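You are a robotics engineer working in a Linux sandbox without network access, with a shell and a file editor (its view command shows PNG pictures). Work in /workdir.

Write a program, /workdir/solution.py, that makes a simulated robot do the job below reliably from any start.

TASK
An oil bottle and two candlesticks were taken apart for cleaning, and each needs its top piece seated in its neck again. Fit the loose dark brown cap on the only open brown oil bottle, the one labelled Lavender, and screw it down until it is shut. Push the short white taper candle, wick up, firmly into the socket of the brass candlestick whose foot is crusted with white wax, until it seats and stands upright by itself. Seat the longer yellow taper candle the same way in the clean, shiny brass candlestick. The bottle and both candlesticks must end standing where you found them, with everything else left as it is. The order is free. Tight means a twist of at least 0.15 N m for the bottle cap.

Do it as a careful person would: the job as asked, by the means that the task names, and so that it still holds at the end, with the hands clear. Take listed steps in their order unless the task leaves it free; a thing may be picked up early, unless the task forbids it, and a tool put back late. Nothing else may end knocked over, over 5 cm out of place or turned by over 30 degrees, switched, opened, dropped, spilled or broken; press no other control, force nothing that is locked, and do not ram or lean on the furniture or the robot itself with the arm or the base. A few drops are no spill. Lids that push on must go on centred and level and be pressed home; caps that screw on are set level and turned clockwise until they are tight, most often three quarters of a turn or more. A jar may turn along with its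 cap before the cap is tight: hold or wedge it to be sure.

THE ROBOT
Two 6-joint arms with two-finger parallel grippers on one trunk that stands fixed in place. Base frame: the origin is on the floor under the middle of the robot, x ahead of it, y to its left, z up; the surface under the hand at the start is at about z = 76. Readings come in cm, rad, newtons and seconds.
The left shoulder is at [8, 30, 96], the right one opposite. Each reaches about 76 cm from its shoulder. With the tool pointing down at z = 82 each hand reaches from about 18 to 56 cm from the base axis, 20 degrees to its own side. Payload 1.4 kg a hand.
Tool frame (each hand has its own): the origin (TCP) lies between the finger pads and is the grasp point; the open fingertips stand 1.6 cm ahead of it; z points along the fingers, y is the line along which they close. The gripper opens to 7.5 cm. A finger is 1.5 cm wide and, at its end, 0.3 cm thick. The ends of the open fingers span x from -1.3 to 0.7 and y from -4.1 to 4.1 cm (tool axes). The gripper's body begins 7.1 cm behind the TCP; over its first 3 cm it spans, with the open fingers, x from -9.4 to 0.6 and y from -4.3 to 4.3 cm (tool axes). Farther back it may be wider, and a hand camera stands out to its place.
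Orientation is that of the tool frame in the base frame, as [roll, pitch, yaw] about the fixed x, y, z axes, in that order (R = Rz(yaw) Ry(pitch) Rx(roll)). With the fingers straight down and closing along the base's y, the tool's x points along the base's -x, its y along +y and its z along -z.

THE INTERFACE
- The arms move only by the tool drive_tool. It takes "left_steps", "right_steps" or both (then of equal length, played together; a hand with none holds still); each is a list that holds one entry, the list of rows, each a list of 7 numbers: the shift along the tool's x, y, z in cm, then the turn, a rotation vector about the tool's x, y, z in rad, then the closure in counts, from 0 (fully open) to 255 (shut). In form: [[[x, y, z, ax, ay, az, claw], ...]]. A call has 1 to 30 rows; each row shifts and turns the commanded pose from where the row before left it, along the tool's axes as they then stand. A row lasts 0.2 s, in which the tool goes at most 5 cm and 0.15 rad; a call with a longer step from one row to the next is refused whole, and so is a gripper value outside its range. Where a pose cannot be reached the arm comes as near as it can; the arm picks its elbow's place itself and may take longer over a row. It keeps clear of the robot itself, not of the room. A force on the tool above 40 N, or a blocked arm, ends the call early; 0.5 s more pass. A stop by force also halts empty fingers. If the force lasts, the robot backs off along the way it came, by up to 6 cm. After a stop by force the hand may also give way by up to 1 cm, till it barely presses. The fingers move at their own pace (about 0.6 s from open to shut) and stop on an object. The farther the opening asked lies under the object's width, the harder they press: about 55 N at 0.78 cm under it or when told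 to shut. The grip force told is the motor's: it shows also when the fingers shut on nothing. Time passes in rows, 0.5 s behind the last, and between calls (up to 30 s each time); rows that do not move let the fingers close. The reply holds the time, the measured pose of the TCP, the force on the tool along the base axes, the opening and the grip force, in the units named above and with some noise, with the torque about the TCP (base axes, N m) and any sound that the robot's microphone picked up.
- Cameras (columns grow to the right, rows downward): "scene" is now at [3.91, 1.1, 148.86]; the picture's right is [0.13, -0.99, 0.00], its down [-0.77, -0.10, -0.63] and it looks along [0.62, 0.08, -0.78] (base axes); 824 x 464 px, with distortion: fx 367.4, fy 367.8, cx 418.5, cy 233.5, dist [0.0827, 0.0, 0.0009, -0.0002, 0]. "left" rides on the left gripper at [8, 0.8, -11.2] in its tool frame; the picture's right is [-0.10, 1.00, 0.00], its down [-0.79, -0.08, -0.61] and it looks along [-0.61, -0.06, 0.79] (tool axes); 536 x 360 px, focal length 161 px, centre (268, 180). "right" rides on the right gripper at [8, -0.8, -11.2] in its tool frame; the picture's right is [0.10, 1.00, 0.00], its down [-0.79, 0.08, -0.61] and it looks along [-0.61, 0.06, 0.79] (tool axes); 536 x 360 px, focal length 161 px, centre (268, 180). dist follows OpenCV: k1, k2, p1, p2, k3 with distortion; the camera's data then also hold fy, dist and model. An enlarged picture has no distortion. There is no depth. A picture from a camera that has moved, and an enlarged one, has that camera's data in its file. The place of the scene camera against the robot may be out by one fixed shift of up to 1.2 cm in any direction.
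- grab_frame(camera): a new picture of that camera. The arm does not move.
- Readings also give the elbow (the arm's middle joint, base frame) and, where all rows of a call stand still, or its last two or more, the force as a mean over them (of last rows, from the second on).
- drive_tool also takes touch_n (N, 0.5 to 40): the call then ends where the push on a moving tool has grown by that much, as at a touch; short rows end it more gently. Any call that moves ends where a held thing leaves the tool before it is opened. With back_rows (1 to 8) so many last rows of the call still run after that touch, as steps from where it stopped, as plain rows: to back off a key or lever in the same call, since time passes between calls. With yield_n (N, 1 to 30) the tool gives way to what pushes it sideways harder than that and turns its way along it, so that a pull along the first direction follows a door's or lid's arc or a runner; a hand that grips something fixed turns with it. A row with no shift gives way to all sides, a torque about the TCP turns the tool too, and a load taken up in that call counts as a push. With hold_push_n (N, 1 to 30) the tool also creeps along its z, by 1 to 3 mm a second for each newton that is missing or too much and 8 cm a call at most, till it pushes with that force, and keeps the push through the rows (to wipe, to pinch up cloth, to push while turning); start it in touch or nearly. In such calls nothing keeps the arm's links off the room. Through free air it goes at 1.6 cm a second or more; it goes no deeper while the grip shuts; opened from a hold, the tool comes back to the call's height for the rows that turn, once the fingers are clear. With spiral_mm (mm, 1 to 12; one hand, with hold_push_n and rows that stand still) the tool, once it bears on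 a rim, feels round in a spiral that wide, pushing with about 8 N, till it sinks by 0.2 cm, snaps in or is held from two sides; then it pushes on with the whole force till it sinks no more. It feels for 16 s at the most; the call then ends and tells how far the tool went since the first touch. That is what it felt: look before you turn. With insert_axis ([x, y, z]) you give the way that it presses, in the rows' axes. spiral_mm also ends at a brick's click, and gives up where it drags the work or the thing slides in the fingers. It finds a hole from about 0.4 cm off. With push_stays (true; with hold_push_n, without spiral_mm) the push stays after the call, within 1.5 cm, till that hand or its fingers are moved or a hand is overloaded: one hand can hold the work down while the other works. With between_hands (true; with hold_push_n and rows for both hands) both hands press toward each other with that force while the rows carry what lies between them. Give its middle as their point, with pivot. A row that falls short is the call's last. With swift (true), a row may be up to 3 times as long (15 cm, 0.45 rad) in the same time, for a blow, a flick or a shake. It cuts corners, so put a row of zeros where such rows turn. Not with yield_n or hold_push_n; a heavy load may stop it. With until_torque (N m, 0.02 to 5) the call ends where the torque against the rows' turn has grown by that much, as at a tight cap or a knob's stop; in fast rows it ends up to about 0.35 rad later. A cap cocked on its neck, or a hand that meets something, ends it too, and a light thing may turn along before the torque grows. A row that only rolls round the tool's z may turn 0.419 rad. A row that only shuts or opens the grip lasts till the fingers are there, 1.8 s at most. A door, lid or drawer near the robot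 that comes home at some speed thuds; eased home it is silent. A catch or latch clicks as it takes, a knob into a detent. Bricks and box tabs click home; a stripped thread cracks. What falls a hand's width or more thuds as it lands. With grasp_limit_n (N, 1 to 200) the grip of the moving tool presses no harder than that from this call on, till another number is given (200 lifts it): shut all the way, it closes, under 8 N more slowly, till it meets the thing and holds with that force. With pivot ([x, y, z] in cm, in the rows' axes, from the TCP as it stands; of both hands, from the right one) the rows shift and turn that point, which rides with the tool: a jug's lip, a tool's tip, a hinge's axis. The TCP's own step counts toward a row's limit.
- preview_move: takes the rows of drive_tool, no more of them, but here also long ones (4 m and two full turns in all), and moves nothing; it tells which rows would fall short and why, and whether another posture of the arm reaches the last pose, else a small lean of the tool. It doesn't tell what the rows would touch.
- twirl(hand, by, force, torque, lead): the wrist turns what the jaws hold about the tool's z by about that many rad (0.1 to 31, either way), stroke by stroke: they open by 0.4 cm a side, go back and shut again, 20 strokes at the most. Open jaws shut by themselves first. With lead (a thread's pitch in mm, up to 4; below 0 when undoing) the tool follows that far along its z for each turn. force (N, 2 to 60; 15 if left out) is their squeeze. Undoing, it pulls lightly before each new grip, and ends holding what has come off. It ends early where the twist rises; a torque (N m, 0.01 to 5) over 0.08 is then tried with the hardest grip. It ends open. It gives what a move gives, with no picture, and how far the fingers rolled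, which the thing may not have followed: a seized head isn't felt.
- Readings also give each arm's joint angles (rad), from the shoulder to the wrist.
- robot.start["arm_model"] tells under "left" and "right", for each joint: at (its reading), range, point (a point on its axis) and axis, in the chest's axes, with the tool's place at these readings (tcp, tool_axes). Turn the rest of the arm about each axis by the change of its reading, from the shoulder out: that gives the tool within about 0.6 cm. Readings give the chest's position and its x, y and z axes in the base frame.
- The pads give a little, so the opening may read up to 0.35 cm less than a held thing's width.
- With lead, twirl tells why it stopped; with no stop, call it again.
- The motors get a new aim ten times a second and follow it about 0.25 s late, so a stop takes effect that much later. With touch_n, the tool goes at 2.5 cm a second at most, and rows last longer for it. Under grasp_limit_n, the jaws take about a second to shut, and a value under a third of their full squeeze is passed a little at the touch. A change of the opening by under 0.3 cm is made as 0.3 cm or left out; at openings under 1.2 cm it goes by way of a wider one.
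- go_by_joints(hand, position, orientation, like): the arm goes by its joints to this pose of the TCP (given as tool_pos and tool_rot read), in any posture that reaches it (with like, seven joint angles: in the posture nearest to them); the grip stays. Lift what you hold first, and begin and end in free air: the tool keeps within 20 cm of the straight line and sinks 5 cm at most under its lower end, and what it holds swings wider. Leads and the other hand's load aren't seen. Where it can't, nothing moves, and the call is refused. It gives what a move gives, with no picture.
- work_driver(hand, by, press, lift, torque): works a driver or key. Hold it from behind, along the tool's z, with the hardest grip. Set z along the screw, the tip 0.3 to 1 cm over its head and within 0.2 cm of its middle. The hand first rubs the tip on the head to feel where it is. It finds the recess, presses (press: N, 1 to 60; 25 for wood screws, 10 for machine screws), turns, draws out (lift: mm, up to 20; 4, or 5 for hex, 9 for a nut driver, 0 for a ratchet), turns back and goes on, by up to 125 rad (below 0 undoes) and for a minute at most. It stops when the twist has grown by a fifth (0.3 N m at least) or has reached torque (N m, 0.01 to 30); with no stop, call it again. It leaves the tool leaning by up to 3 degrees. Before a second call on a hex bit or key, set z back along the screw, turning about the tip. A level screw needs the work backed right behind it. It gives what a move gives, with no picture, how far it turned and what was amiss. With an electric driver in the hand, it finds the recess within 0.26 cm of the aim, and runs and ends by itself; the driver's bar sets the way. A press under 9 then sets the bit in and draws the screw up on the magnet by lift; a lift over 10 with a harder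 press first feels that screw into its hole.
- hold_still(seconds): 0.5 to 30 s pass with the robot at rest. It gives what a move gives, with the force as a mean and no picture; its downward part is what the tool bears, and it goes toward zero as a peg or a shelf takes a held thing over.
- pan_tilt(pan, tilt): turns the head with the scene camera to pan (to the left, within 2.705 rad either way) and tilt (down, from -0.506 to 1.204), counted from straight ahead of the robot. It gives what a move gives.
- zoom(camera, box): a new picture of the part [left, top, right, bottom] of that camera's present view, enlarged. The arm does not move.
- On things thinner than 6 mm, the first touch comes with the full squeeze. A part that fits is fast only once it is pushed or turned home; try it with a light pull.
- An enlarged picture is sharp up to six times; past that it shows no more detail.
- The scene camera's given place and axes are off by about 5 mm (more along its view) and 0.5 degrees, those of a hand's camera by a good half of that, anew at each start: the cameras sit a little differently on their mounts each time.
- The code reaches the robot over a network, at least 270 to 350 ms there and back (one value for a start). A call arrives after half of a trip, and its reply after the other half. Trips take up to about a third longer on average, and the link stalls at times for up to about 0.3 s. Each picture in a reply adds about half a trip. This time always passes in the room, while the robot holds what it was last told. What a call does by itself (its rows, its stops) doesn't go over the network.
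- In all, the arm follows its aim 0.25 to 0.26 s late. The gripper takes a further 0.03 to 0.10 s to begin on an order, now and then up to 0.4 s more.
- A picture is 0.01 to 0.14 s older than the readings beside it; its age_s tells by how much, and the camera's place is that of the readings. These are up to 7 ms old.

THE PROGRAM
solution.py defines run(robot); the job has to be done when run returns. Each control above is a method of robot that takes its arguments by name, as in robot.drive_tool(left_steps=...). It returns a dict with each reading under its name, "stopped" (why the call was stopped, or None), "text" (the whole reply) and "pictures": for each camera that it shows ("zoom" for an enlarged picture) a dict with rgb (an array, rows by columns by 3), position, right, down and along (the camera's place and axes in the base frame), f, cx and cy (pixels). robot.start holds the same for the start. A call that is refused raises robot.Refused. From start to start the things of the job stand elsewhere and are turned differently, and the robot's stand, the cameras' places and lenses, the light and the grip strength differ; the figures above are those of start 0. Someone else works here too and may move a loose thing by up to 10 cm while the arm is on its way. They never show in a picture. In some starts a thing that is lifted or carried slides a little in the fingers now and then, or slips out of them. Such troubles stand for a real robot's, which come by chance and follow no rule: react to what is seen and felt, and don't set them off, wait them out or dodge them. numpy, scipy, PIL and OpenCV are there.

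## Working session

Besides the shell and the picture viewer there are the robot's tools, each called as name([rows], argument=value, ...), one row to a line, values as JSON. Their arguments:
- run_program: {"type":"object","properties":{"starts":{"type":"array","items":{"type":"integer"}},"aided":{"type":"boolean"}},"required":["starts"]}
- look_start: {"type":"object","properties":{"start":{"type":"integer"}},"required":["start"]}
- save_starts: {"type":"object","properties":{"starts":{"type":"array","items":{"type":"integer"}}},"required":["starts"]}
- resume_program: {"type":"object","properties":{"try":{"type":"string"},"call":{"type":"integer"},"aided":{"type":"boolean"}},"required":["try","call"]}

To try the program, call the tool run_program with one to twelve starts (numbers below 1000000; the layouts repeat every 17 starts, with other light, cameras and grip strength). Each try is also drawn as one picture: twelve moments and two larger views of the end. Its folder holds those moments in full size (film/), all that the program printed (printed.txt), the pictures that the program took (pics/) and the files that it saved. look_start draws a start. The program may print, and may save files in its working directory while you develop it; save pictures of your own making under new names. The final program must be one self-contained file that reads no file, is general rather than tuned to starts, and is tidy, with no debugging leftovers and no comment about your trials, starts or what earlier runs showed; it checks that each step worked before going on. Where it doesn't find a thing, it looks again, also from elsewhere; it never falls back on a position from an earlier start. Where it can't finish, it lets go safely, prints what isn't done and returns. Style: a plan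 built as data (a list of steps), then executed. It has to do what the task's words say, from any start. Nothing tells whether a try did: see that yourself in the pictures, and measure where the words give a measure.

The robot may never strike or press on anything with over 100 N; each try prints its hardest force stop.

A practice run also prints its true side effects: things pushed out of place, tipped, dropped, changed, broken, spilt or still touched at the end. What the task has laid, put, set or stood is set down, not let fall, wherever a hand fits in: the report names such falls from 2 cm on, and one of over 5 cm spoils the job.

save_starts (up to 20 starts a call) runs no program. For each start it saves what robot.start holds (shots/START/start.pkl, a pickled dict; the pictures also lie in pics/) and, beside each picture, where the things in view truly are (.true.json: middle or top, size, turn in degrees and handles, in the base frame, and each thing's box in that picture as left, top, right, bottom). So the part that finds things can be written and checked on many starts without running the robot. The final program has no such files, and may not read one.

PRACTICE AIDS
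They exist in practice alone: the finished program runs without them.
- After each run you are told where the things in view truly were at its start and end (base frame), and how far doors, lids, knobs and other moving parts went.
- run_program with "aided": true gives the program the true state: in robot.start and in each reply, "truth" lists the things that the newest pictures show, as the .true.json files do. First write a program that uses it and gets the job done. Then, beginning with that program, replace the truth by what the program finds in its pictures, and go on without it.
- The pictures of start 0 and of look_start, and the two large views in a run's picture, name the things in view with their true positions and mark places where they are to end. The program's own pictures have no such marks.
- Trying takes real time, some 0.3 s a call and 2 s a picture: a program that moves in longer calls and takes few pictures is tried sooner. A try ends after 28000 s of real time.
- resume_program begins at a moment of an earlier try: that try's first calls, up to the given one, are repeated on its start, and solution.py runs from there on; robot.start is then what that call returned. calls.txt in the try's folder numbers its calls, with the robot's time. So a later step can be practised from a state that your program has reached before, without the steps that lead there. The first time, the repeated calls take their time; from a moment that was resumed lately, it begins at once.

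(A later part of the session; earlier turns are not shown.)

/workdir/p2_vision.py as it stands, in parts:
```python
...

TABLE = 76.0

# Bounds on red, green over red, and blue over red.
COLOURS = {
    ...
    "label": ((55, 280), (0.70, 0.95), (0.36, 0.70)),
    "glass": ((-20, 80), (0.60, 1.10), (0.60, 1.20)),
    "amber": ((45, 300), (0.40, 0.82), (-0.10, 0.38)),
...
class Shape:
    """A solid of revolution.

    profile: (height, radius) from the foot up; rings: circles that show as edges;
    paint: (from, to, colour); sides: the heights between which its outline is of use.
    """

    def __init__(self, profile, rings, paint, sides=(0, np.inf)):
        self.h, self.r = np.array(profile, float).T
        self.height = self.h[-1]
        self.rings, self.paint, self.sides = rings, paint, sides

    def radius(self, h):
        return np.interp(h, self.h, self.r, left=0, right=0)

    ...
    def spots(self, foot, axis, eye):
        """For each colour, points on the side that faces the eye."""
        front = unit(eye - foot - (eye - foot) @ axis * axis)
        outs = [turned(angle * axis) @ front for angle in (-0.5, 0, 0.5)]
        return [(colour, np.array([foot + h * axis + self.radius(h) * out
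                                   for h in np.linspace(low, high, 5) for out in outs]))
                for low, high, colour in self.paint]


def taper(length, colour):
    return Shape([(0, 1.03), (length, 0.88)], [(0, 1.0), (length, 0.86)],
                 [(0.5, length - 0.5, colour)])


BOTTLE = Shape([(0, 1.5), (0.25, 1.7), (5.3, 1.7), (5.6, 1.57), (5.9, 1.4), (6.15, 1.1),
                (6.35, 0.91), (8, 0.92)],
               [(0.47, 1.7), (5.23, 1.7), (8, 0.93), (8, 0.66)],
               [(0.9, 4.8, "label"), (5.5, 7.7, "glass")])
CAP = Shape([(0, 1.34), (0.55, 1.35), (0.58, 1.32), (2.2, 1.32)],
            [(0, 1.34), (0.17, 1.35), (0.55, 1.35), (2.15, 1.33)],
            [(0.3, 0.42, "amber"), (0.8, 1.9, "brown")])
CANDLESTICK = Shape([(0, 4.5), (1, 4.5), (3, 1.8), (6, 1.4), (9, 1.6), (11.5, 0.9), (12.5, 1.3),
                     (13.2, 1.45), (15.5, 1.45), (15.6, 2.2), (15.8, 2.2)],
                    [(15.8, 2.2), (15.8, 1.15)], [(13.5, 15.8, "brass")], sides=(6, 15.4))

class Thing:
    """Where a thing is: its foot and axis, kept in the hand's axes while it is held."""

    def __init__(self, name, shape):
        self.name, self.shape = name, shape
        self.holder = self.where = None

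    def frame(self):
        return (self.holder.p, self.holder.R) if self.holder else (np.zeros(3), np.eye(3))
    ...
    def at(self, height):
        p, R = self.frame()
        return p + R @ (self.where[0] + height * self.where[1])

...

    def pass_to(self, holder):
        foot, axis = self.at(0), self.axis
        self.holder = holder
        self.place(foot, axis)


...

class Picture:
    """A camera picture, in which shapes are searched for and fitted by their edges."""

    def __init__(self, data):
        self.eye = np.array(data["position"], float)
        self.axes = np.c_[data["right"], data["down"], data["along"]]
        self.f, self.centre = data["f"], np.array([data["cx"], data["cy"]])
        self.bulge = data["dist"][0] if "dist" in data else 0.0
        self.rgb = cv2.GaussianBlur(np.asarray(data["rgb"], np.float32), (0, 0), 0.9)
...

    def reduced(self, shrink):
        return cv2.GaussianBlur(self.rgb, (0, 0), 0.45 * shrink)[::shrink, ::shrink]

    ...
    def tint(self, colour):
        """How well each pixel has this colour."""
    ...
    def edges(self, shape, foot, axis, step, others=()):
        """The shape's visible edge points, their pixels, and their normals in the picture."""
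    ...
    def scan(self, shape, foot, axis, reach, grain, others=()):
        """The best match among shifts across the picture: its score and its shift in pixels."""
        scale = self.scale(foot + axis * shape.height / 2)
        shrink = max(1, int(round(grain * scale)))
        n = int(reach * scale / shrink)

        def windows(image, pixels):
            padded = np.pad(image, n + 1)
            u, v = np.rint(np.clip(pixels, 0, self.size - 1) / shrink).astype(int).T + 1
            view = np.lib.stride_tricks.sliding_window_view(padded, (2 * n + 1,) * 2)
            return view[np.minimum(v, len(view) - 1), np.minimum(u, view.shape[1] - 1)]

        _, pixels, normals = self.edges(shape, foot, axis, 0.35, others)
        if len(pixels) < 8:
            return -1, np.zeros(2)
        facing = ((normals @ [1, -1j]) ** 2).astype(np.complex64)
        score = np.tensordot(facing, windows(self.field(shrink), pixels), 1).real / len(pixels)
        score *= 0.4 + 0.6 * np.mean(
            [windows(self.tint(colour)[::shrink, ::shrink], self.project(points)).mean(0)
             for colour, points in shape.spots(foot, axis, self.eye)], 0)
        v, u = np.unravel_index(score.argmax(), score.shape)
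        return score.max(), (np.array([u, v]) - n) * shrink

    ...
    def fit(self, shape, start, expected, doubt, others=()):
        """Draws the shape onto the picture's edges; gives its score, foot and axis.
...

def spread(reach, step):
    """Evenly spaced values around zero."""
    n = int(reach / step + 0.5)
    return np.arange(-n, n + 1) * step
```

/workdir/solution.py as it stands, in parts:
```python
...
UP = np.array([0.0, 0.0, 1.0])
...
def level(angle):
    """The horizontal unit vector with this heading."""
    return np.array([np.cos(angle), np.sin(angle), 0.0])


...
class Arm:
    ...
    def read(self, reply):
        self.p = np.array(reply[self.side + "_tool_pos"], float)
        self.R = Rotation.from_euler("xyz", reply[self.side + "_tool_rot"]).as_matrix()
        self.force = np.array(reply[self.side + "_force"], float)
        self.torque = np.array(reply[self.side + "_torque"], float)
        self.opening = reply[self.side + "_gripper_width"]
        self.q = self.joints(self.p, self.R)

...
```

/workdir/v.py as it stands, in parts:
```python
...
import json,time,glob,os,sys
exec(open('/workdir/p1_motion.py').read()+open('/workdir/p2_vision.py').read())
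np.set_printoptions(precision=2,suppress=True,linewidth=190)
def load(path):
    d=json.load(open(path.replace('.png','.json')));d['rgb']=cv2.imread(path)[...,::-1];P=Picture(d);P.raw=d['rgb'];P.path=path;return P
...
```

View /workdir/view/m.png

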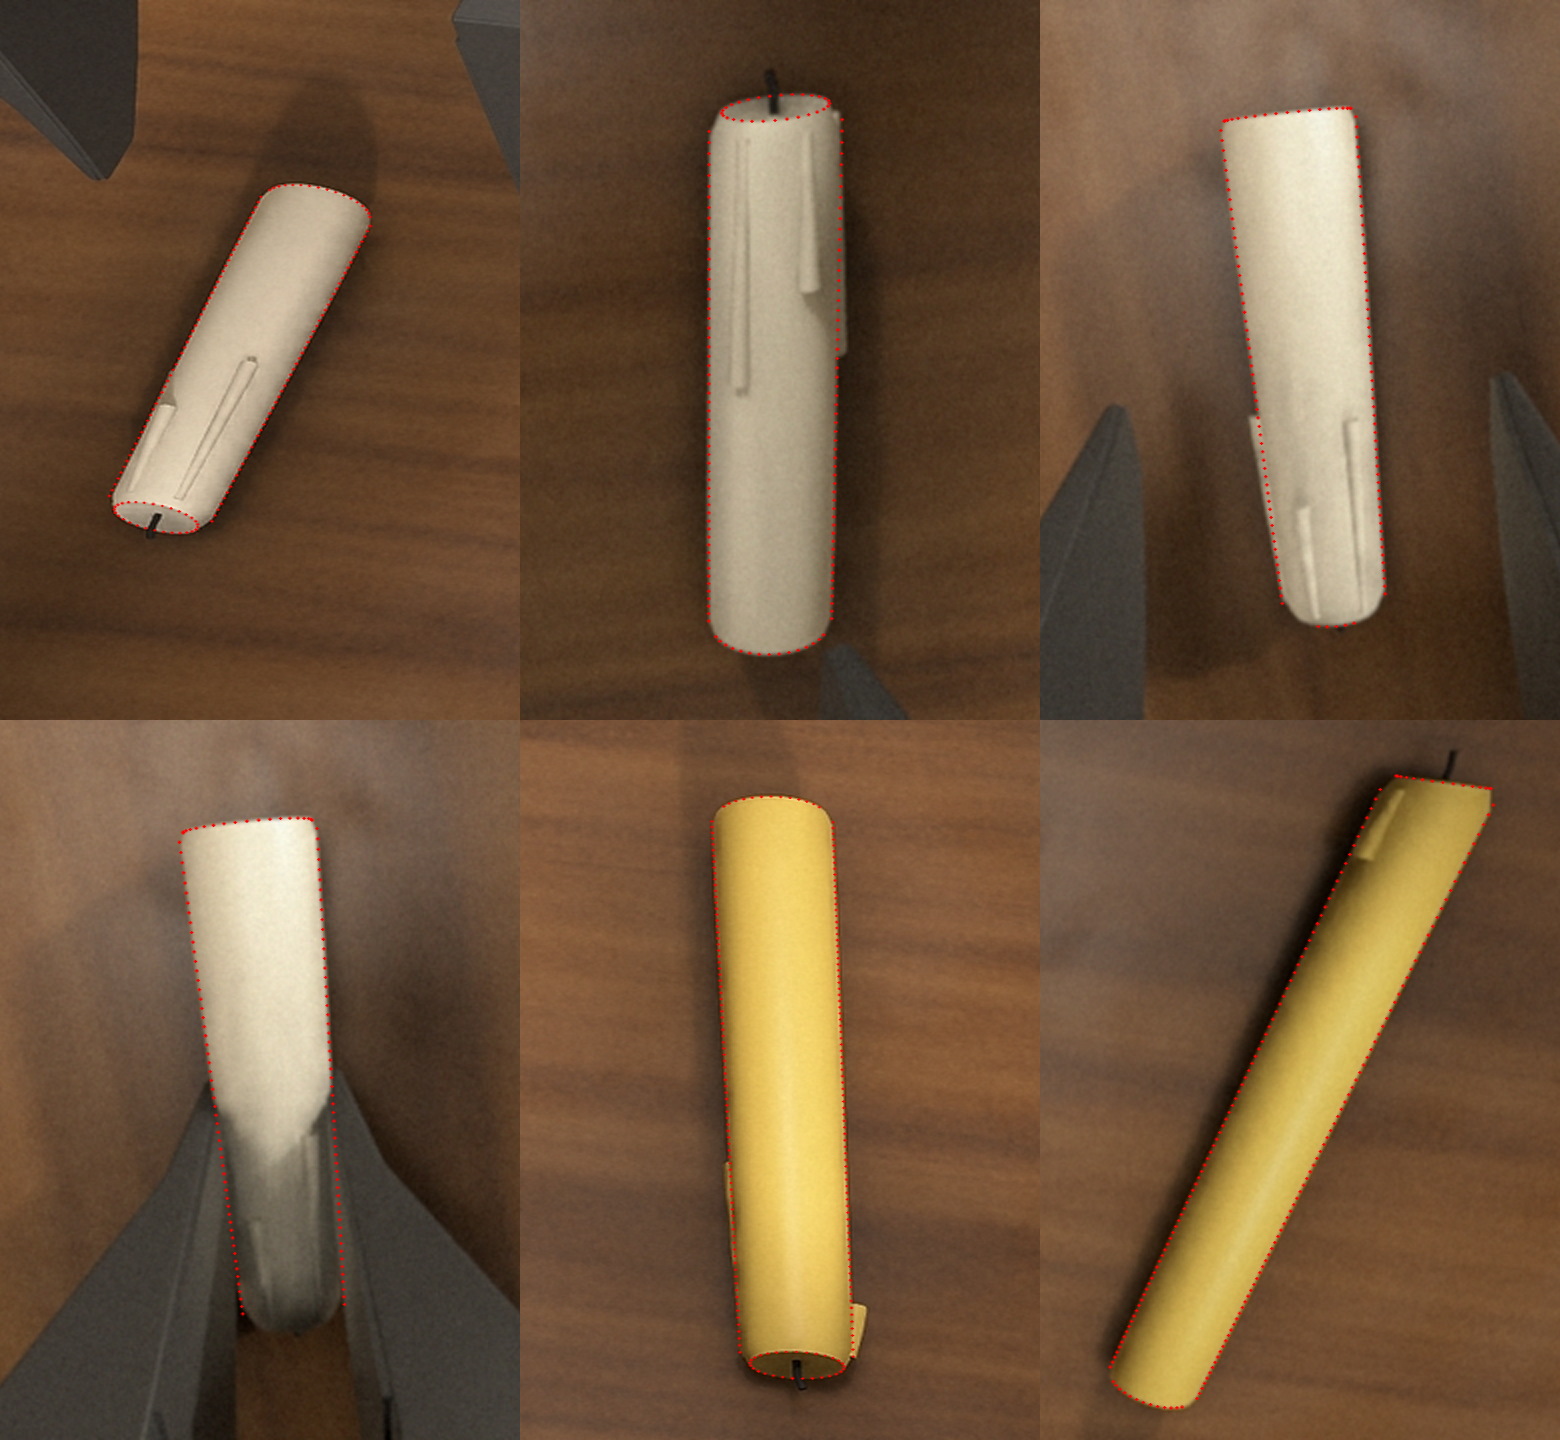

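```bash
cd /workdir
python3 - <<'EOF'
s=open('p2_vision.py').read()
a=s.index('def taper(');b=s.index('BOTTLE = Shape')
s=s[:a]+'''def taper(length, colour):
    return Shape([(0, 0.98), (0.1, 1.05), (length - 0.25, 0.91), (length, 0.76)],
                 [(0.02, 0.98), (length - 0.02, 0.76)], [(0.5, length - 0.5, 1, colour)])


'''+s[b:]
s=s.replace('[(0.9, 4.8, "label"), (5.5, 7.7, "glass")]','[(0.9, 4.8, 1, "label"), (5.5, 7.7, 1, "glass")]').replace('[(0.3, 0.42, "amber"), (0.8, 1.9, "brown")]','[(0.3, 0.42, 1, "amber"), (0.8, 1.9, 1, "brown"), (2.2, 2.2, 0.3, "glass")]')
s=s.replace('"glass": ((-20, 80), (0.60, 1.10), (0.60, 1.20))','"glass": ((-20, 100), (0.65, 1.10), (0.56, 1.20))')
a=s.index('CANDLESTICK = Shape');b=s.index('class Thing')
s=s[:a]+'''CANDLESTICK = Shape([(0, 5.2), (0.7, 5.2), (2.5, 2.2), (3.5, 1.7), (5.5, 1.6), (6.5, 1.4), (8, 1.6),
                     (9, 1.55), (10, 1.35), (11.4, 0.72), (11.8, 1.0), (12.2, 1.3), (12.6, 0.8),
                     (12.9, 0.9), (13.2, 1.45), (15.1, 1.45), (15.65, 2.15), (15.8, 2.15)],
                    [(15.8, 2.15), (15.8, 1.15)],
                    [(8, 10.5, 1, "brass"), (15.8, 15.8, 0.77, "brass")], sides=(6.5, 15.2))


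'''+s[b:]
s=s.replace('''    paint: (from, to, colour); sides: the heights between which its outline is of use.''','''    paint: (from, to, share of the radius, colour); sides: the heights between which its
    outline is round enough to go by.''')
s=s.replace('''foot + h * axis + self.radius(h) * out
''','''foot + h * axis + share * self.radius(h) * out
''').replace('for low, high, colour in self.paint]','for low, high, share, colour in self.paint]')
s=s.replace('''    def pass_to(self, holder):''','''    def balls(self):
        """Spheres (x, y, z, radius) that stand for it when room is checked."""
        heights = np.linspace(0.9, self.shape.height - 0.9, int(self.shape.height / 1.2) + 1)
        balls = [np.r_[self.at(h), min(self.shape.radius([h - 0.9, h, h + 0.9]).max(), 2.2)]
                 for h in heights]
        if self.shape.r[0] > 2.2:
            balls += [np.r_[self.at(0.3) + self.shape.r[0] * level(angle), 1.2]
                      for angle in np.arange(16) * np.pi / 8]
        return np.array(balls)

    def pass_to(self, holder):''')
a=s.index('class Picture:');b=s.index('    def reduced(')
s=s[:a]+'''class Camera:
    """A camera's place and lens."""

    def __init__(self, data):
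        self.eye = np.array(data["position"], float)
        self.axes = np.c_[data["right"], data["down"], data["along"]]
        self.f, self.centre = data["f"], np.array([data["cx"], data["cy"]])
        self.bulge = data["dist"][0] if "dist" in data else 0.0
        self.size = np.array(data["rgb"].shape[1::-1])

    def project(self, points):
        v = (points - self.eye) @ self.axes
        v = v[..., :2] / np.maximum(v[..., 2:], 0.5)
        return v * (1 + self.bulge * (v ** 2).sum(-1, keepdims=True)) * self.f + self.centre

    def ray(self, pixel):
        return self.axes @ np.r_[(pixel - self.centre) / self.f, 1]

    def scale(self, point):
        """Pixels for a centimetre at that point."""
        return self.f / max((point - self.eye) @ self.axes[:, 2], 2)

    def inside(self, pixels):
        return ((pixels > 2) & (pixels < self.size - 3)).all(-1)

    def box_around(self, points, margin):
        """The part of the view, in the view's own proportions, that shows these points."""
        pixels = self.project(points)
        low, high = pixels.min(0), pixels.max(0)
        half = (high - low) / 2 + margin * self.scale(points.mean(0))
        half = np.clip((half / self.size).max(), 1 / 12, 0.5) * self.size
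        middle = np.clip((low + high) / 2, half, self.size - half)
        return [float(v) for v in (*(middle - half), *(middle + half))]


class Picture(Camera):
    """A picture, in which shapes are searched for and fitted by their edges and colours."""

    def __init__(self, data):
        super().__init__(data)
        self.rgb = cv2.GaussianBlur(np.asarray(data["rgb"], np.float32), (0, 0), 0.9)
        self.fields, self.tints = {}, {}

'''+s[b:]
s=s.replace('''        _, pixels, normals = self.edges(shape, foot, axis, 0.35, others)
        if len(pixels) < 8:
            return -1, np.zeros(2)
''','''        painted = np.mean(
            [windows(self.tint(colour)[::shrink, ::shrink], self.project(points)).mean(0)
             for colour, points in shape.spots(foot, axis, self.eye)], 0)
        if painted.max() < 0.15:
            return 0, np.zeros(2)
        _, pixels, normals = self.edges(shape, foot, axis, 0.35, others)
        if len(pixels) < 8:
            return 0, np.zeros(2)
''').replace('''        score *= 0.4 + 0.6 * np.mean(
            [windows(self.tint(colour)[::shrink, ::shrink], self.project(points)).mean(0)
             for colour, points in shape.spots(foot, axis, self.eye)], 0)
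''','''        score *= 0.4 + 0.6 * painted
''')
s=s.replace('''

def spread(''','''
    def sweep(self, shape, axes, height):
        """Likely poses of a shape anywhere on the table, with its middle at this height."""
        half, trials = shape.height / 2, []
        for x in np.arange(WORK_AREA[0, 0] + 4, WORK_AREA[1, 0], 8):
            for y in np.arange(WORK_AREA[0, 1] + 4, WORK_AREA[1, 1], 8):
                tile = np.array([x, y, height])
                if not self.inside(self.project(tile)):
                    continue
                for axis in axes:
                    score, shift = self.scan(shape, tile - half * axis, axis, 5, 0.25)
                    ray = self.ray(self.project(tile) + shift)
                    trials.append((score, self.eye + ray * (height - self.eye[2]) / ray[2], axis))
        best = []
        for score, middle, axis in sorted(trials, key=lambda trial: -trial[0]):
            if len(best) < 6 and score > 0 and all(np.linalg.norm(middle - other) > 3
                                                   for other, _ in best):
                best.append((middle, axis))
        poses = [(middle - half * axis, axis) for middle, axis in best]
        return sorted((self.fit(shape, pose, pose, ON_TABLE) for pose in poses),
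                      key=lambda fitted: -fitted[0])


def spread(''')
s=s.replace('''TABLE = 76.0
''','''TABLE = 76.0
WORK_AREA = np.array([[22, -52, TABLE], [78, 52, TABLE + 8]])
''').replace('''class Camera:''','''ON_TABLE = np.array([1, 1, 0.03, 0.01, 0.01, 0.08])


class Camera:''')
open('p2_vision.py','w').write(s)
EOF
cat > a.py <<'EOF'
from v import *
for s in (0,9,11,7,14):
    P=load(f'shots/{s}/pics/000_scene.png');T={t['name']:t for t in json.load(open(f'shots/{s}/pics/000_scene.true.json'))['things']}
    for n,sh,axes,h in (('lavender oil bottle',BOTTLE,[UP],80),('bottle cap',CAP,[UP],77.1),('brass candlestick',CANDLESTICK,[UP],83.9),('yellow taper candle',taper(13,'yellow'),[level(a) for a in np.arange(24)*np.pi/24],77)):
        t=time.time();r=P.sweep(sh,axes,h);print(s,n,T[n]['centre'],' | '.join('%.2f %s'%(x[0],(x[1]+x[2]*sh.height/2)[:2].round(0)) for x in r[:4]),round(time.time()-t,1))
EOF
python3 a.py
```

```text
0 lavender oil bottle [42.3, 12.9, 80.0] 0.46 [44. 14.] | 0.37 [82. 33.] | 0.30 [61. 29.] | 0.28 [73. 12.] 0.8
0 bottle cap [39.0, 18.0, 77.1] 0.72 [41. 19.] | 0.38 [71. 40.] | 0.38 [74.  9.] | 0.34 [64. -5.] 0.6
0 brass candlestick [56.0, -8.0, 83.9] 0.71 [58. -7.] | 0.67 [58. 28.] | 0.25 [52. -3.] | 0.16 [37. 12.] 0.5
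0 yellow taper candle [38.5, -16.0, 77.0] 0.82 [ 40. -15.] | 0.36 [ 44. -15.] | 0.35 [53. -3.] | 0.26 [71. 16.] 4.9
9 lavender oil bottle [50.9, 1.2, 80.0] 0.56 [52.  1.] | 0.36 [81. 27.] | 0.32 [60. 23.] | 0.25 [72.  6.] 0.6
9 bottle cap [39.0, 13.0, 77.1] 0.70 [40. 13.] | 0.37 [55.  1.] | 0.36 [74.  3.] | 0.31 [ 72. -17.] 0.6
9 brass candlestick [56.0, -13.0, 83.9] 0.72 [57. 22.] | 0.71 [ 57. -13.] | 0.23 [32. 11.] | 0.22 [50. 16.] 0.6
9 yellow taper candle [38.5, -21.0, 77.0] 0.83 [ 40. -21.] | 0.36 [24. -6.] | 0.36 [ 44. -21.] | 0.36 [ 24. -12.] 6.2
11 lavender oil bottle [45.8, 2.7, 80.0] 0.58 [46.  2.] | 0.34 [63. 17.] | 0.31 [ 69. -21.] | 0.30 [ 61. -11.] 0.9
11 bottle cap [44.0, 8.0, 77.1] 0.66 [44.  7.] | 0.43 [69. 22.] | 0.36 [ 76. -46.] | 0.35 [ 62. -27.] 0.8
11 brass candlestick [61.0, -18.0, 83.9] 0.73 [ 61. -19.] | 0.70 [60. 16.] | 0.21 [ 40. -31.] | 0.18 [62.  4.] 0.5
11 yellow taper candle [43.5, -26.0, 77.0] 0.78 [ 43. -27.] | 0.32 [27. -4.] | 0.32 [27. 25.] | 0.30 [73.  4.] 5.3
7 lavender oil bottle [60.1, 8.3, 80.0] 0.50 [61.  9.] | 0.31 [70. 24.] | 0.28 [ 70. -13.] | 0.26 [80.  7.] 0.6
7 bottle cap [49.0, 13.0, 77.1] 0.76 [50. 14.] | 0.33 [65. 28.] | 0.32 [76. 29.] | 0.27 [65. 52.] 0.6
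7 brass candlestick [66.0, -13.0, 83.9] 0.80 [66. 22.] | 0.65 [ 66. -12.] | 0.23 [40. 11.] | 0.22 [66.  5.] 0.5
7 yellow taper candle [48.5, -21.0, 77.0] 0.81 [ 49. -20.] | 0.35 [ 53. -21.] | 0.29 [62. -9.] | 0.29 [ 61. -14.] 4.9
14 lavender oil bottle [47.6, -4.9, 80.0] 0.58 [49. -5.] | 0.36 [65. 17.] | 0.32 [ 70. -21.] | 0.25 [ 59. -25.] 0.5
14 bottle cap [44.0, 8.0, 77.1] 0.67 [45.  8.] | 0.45 [71. 22.] | 0.41 [79. -2.] | 0.32 [ 21. -32.] 0.5
14 brass candlestick [61.0, -18.0, 83.9] 0.76 [62. 16.] | 0.70 [ 62. -18.] | 0.21 [ 22. -29.] | 0.20 [22. -1.] 0.5
14 yellow taper candle [43.5, -26.0, 77.0] 0.79 [ 44. -26.] | 0.47 [ 42. -26.] | 0.31 [28. -4.] | 0.29 [28. -9.] 5.8
```

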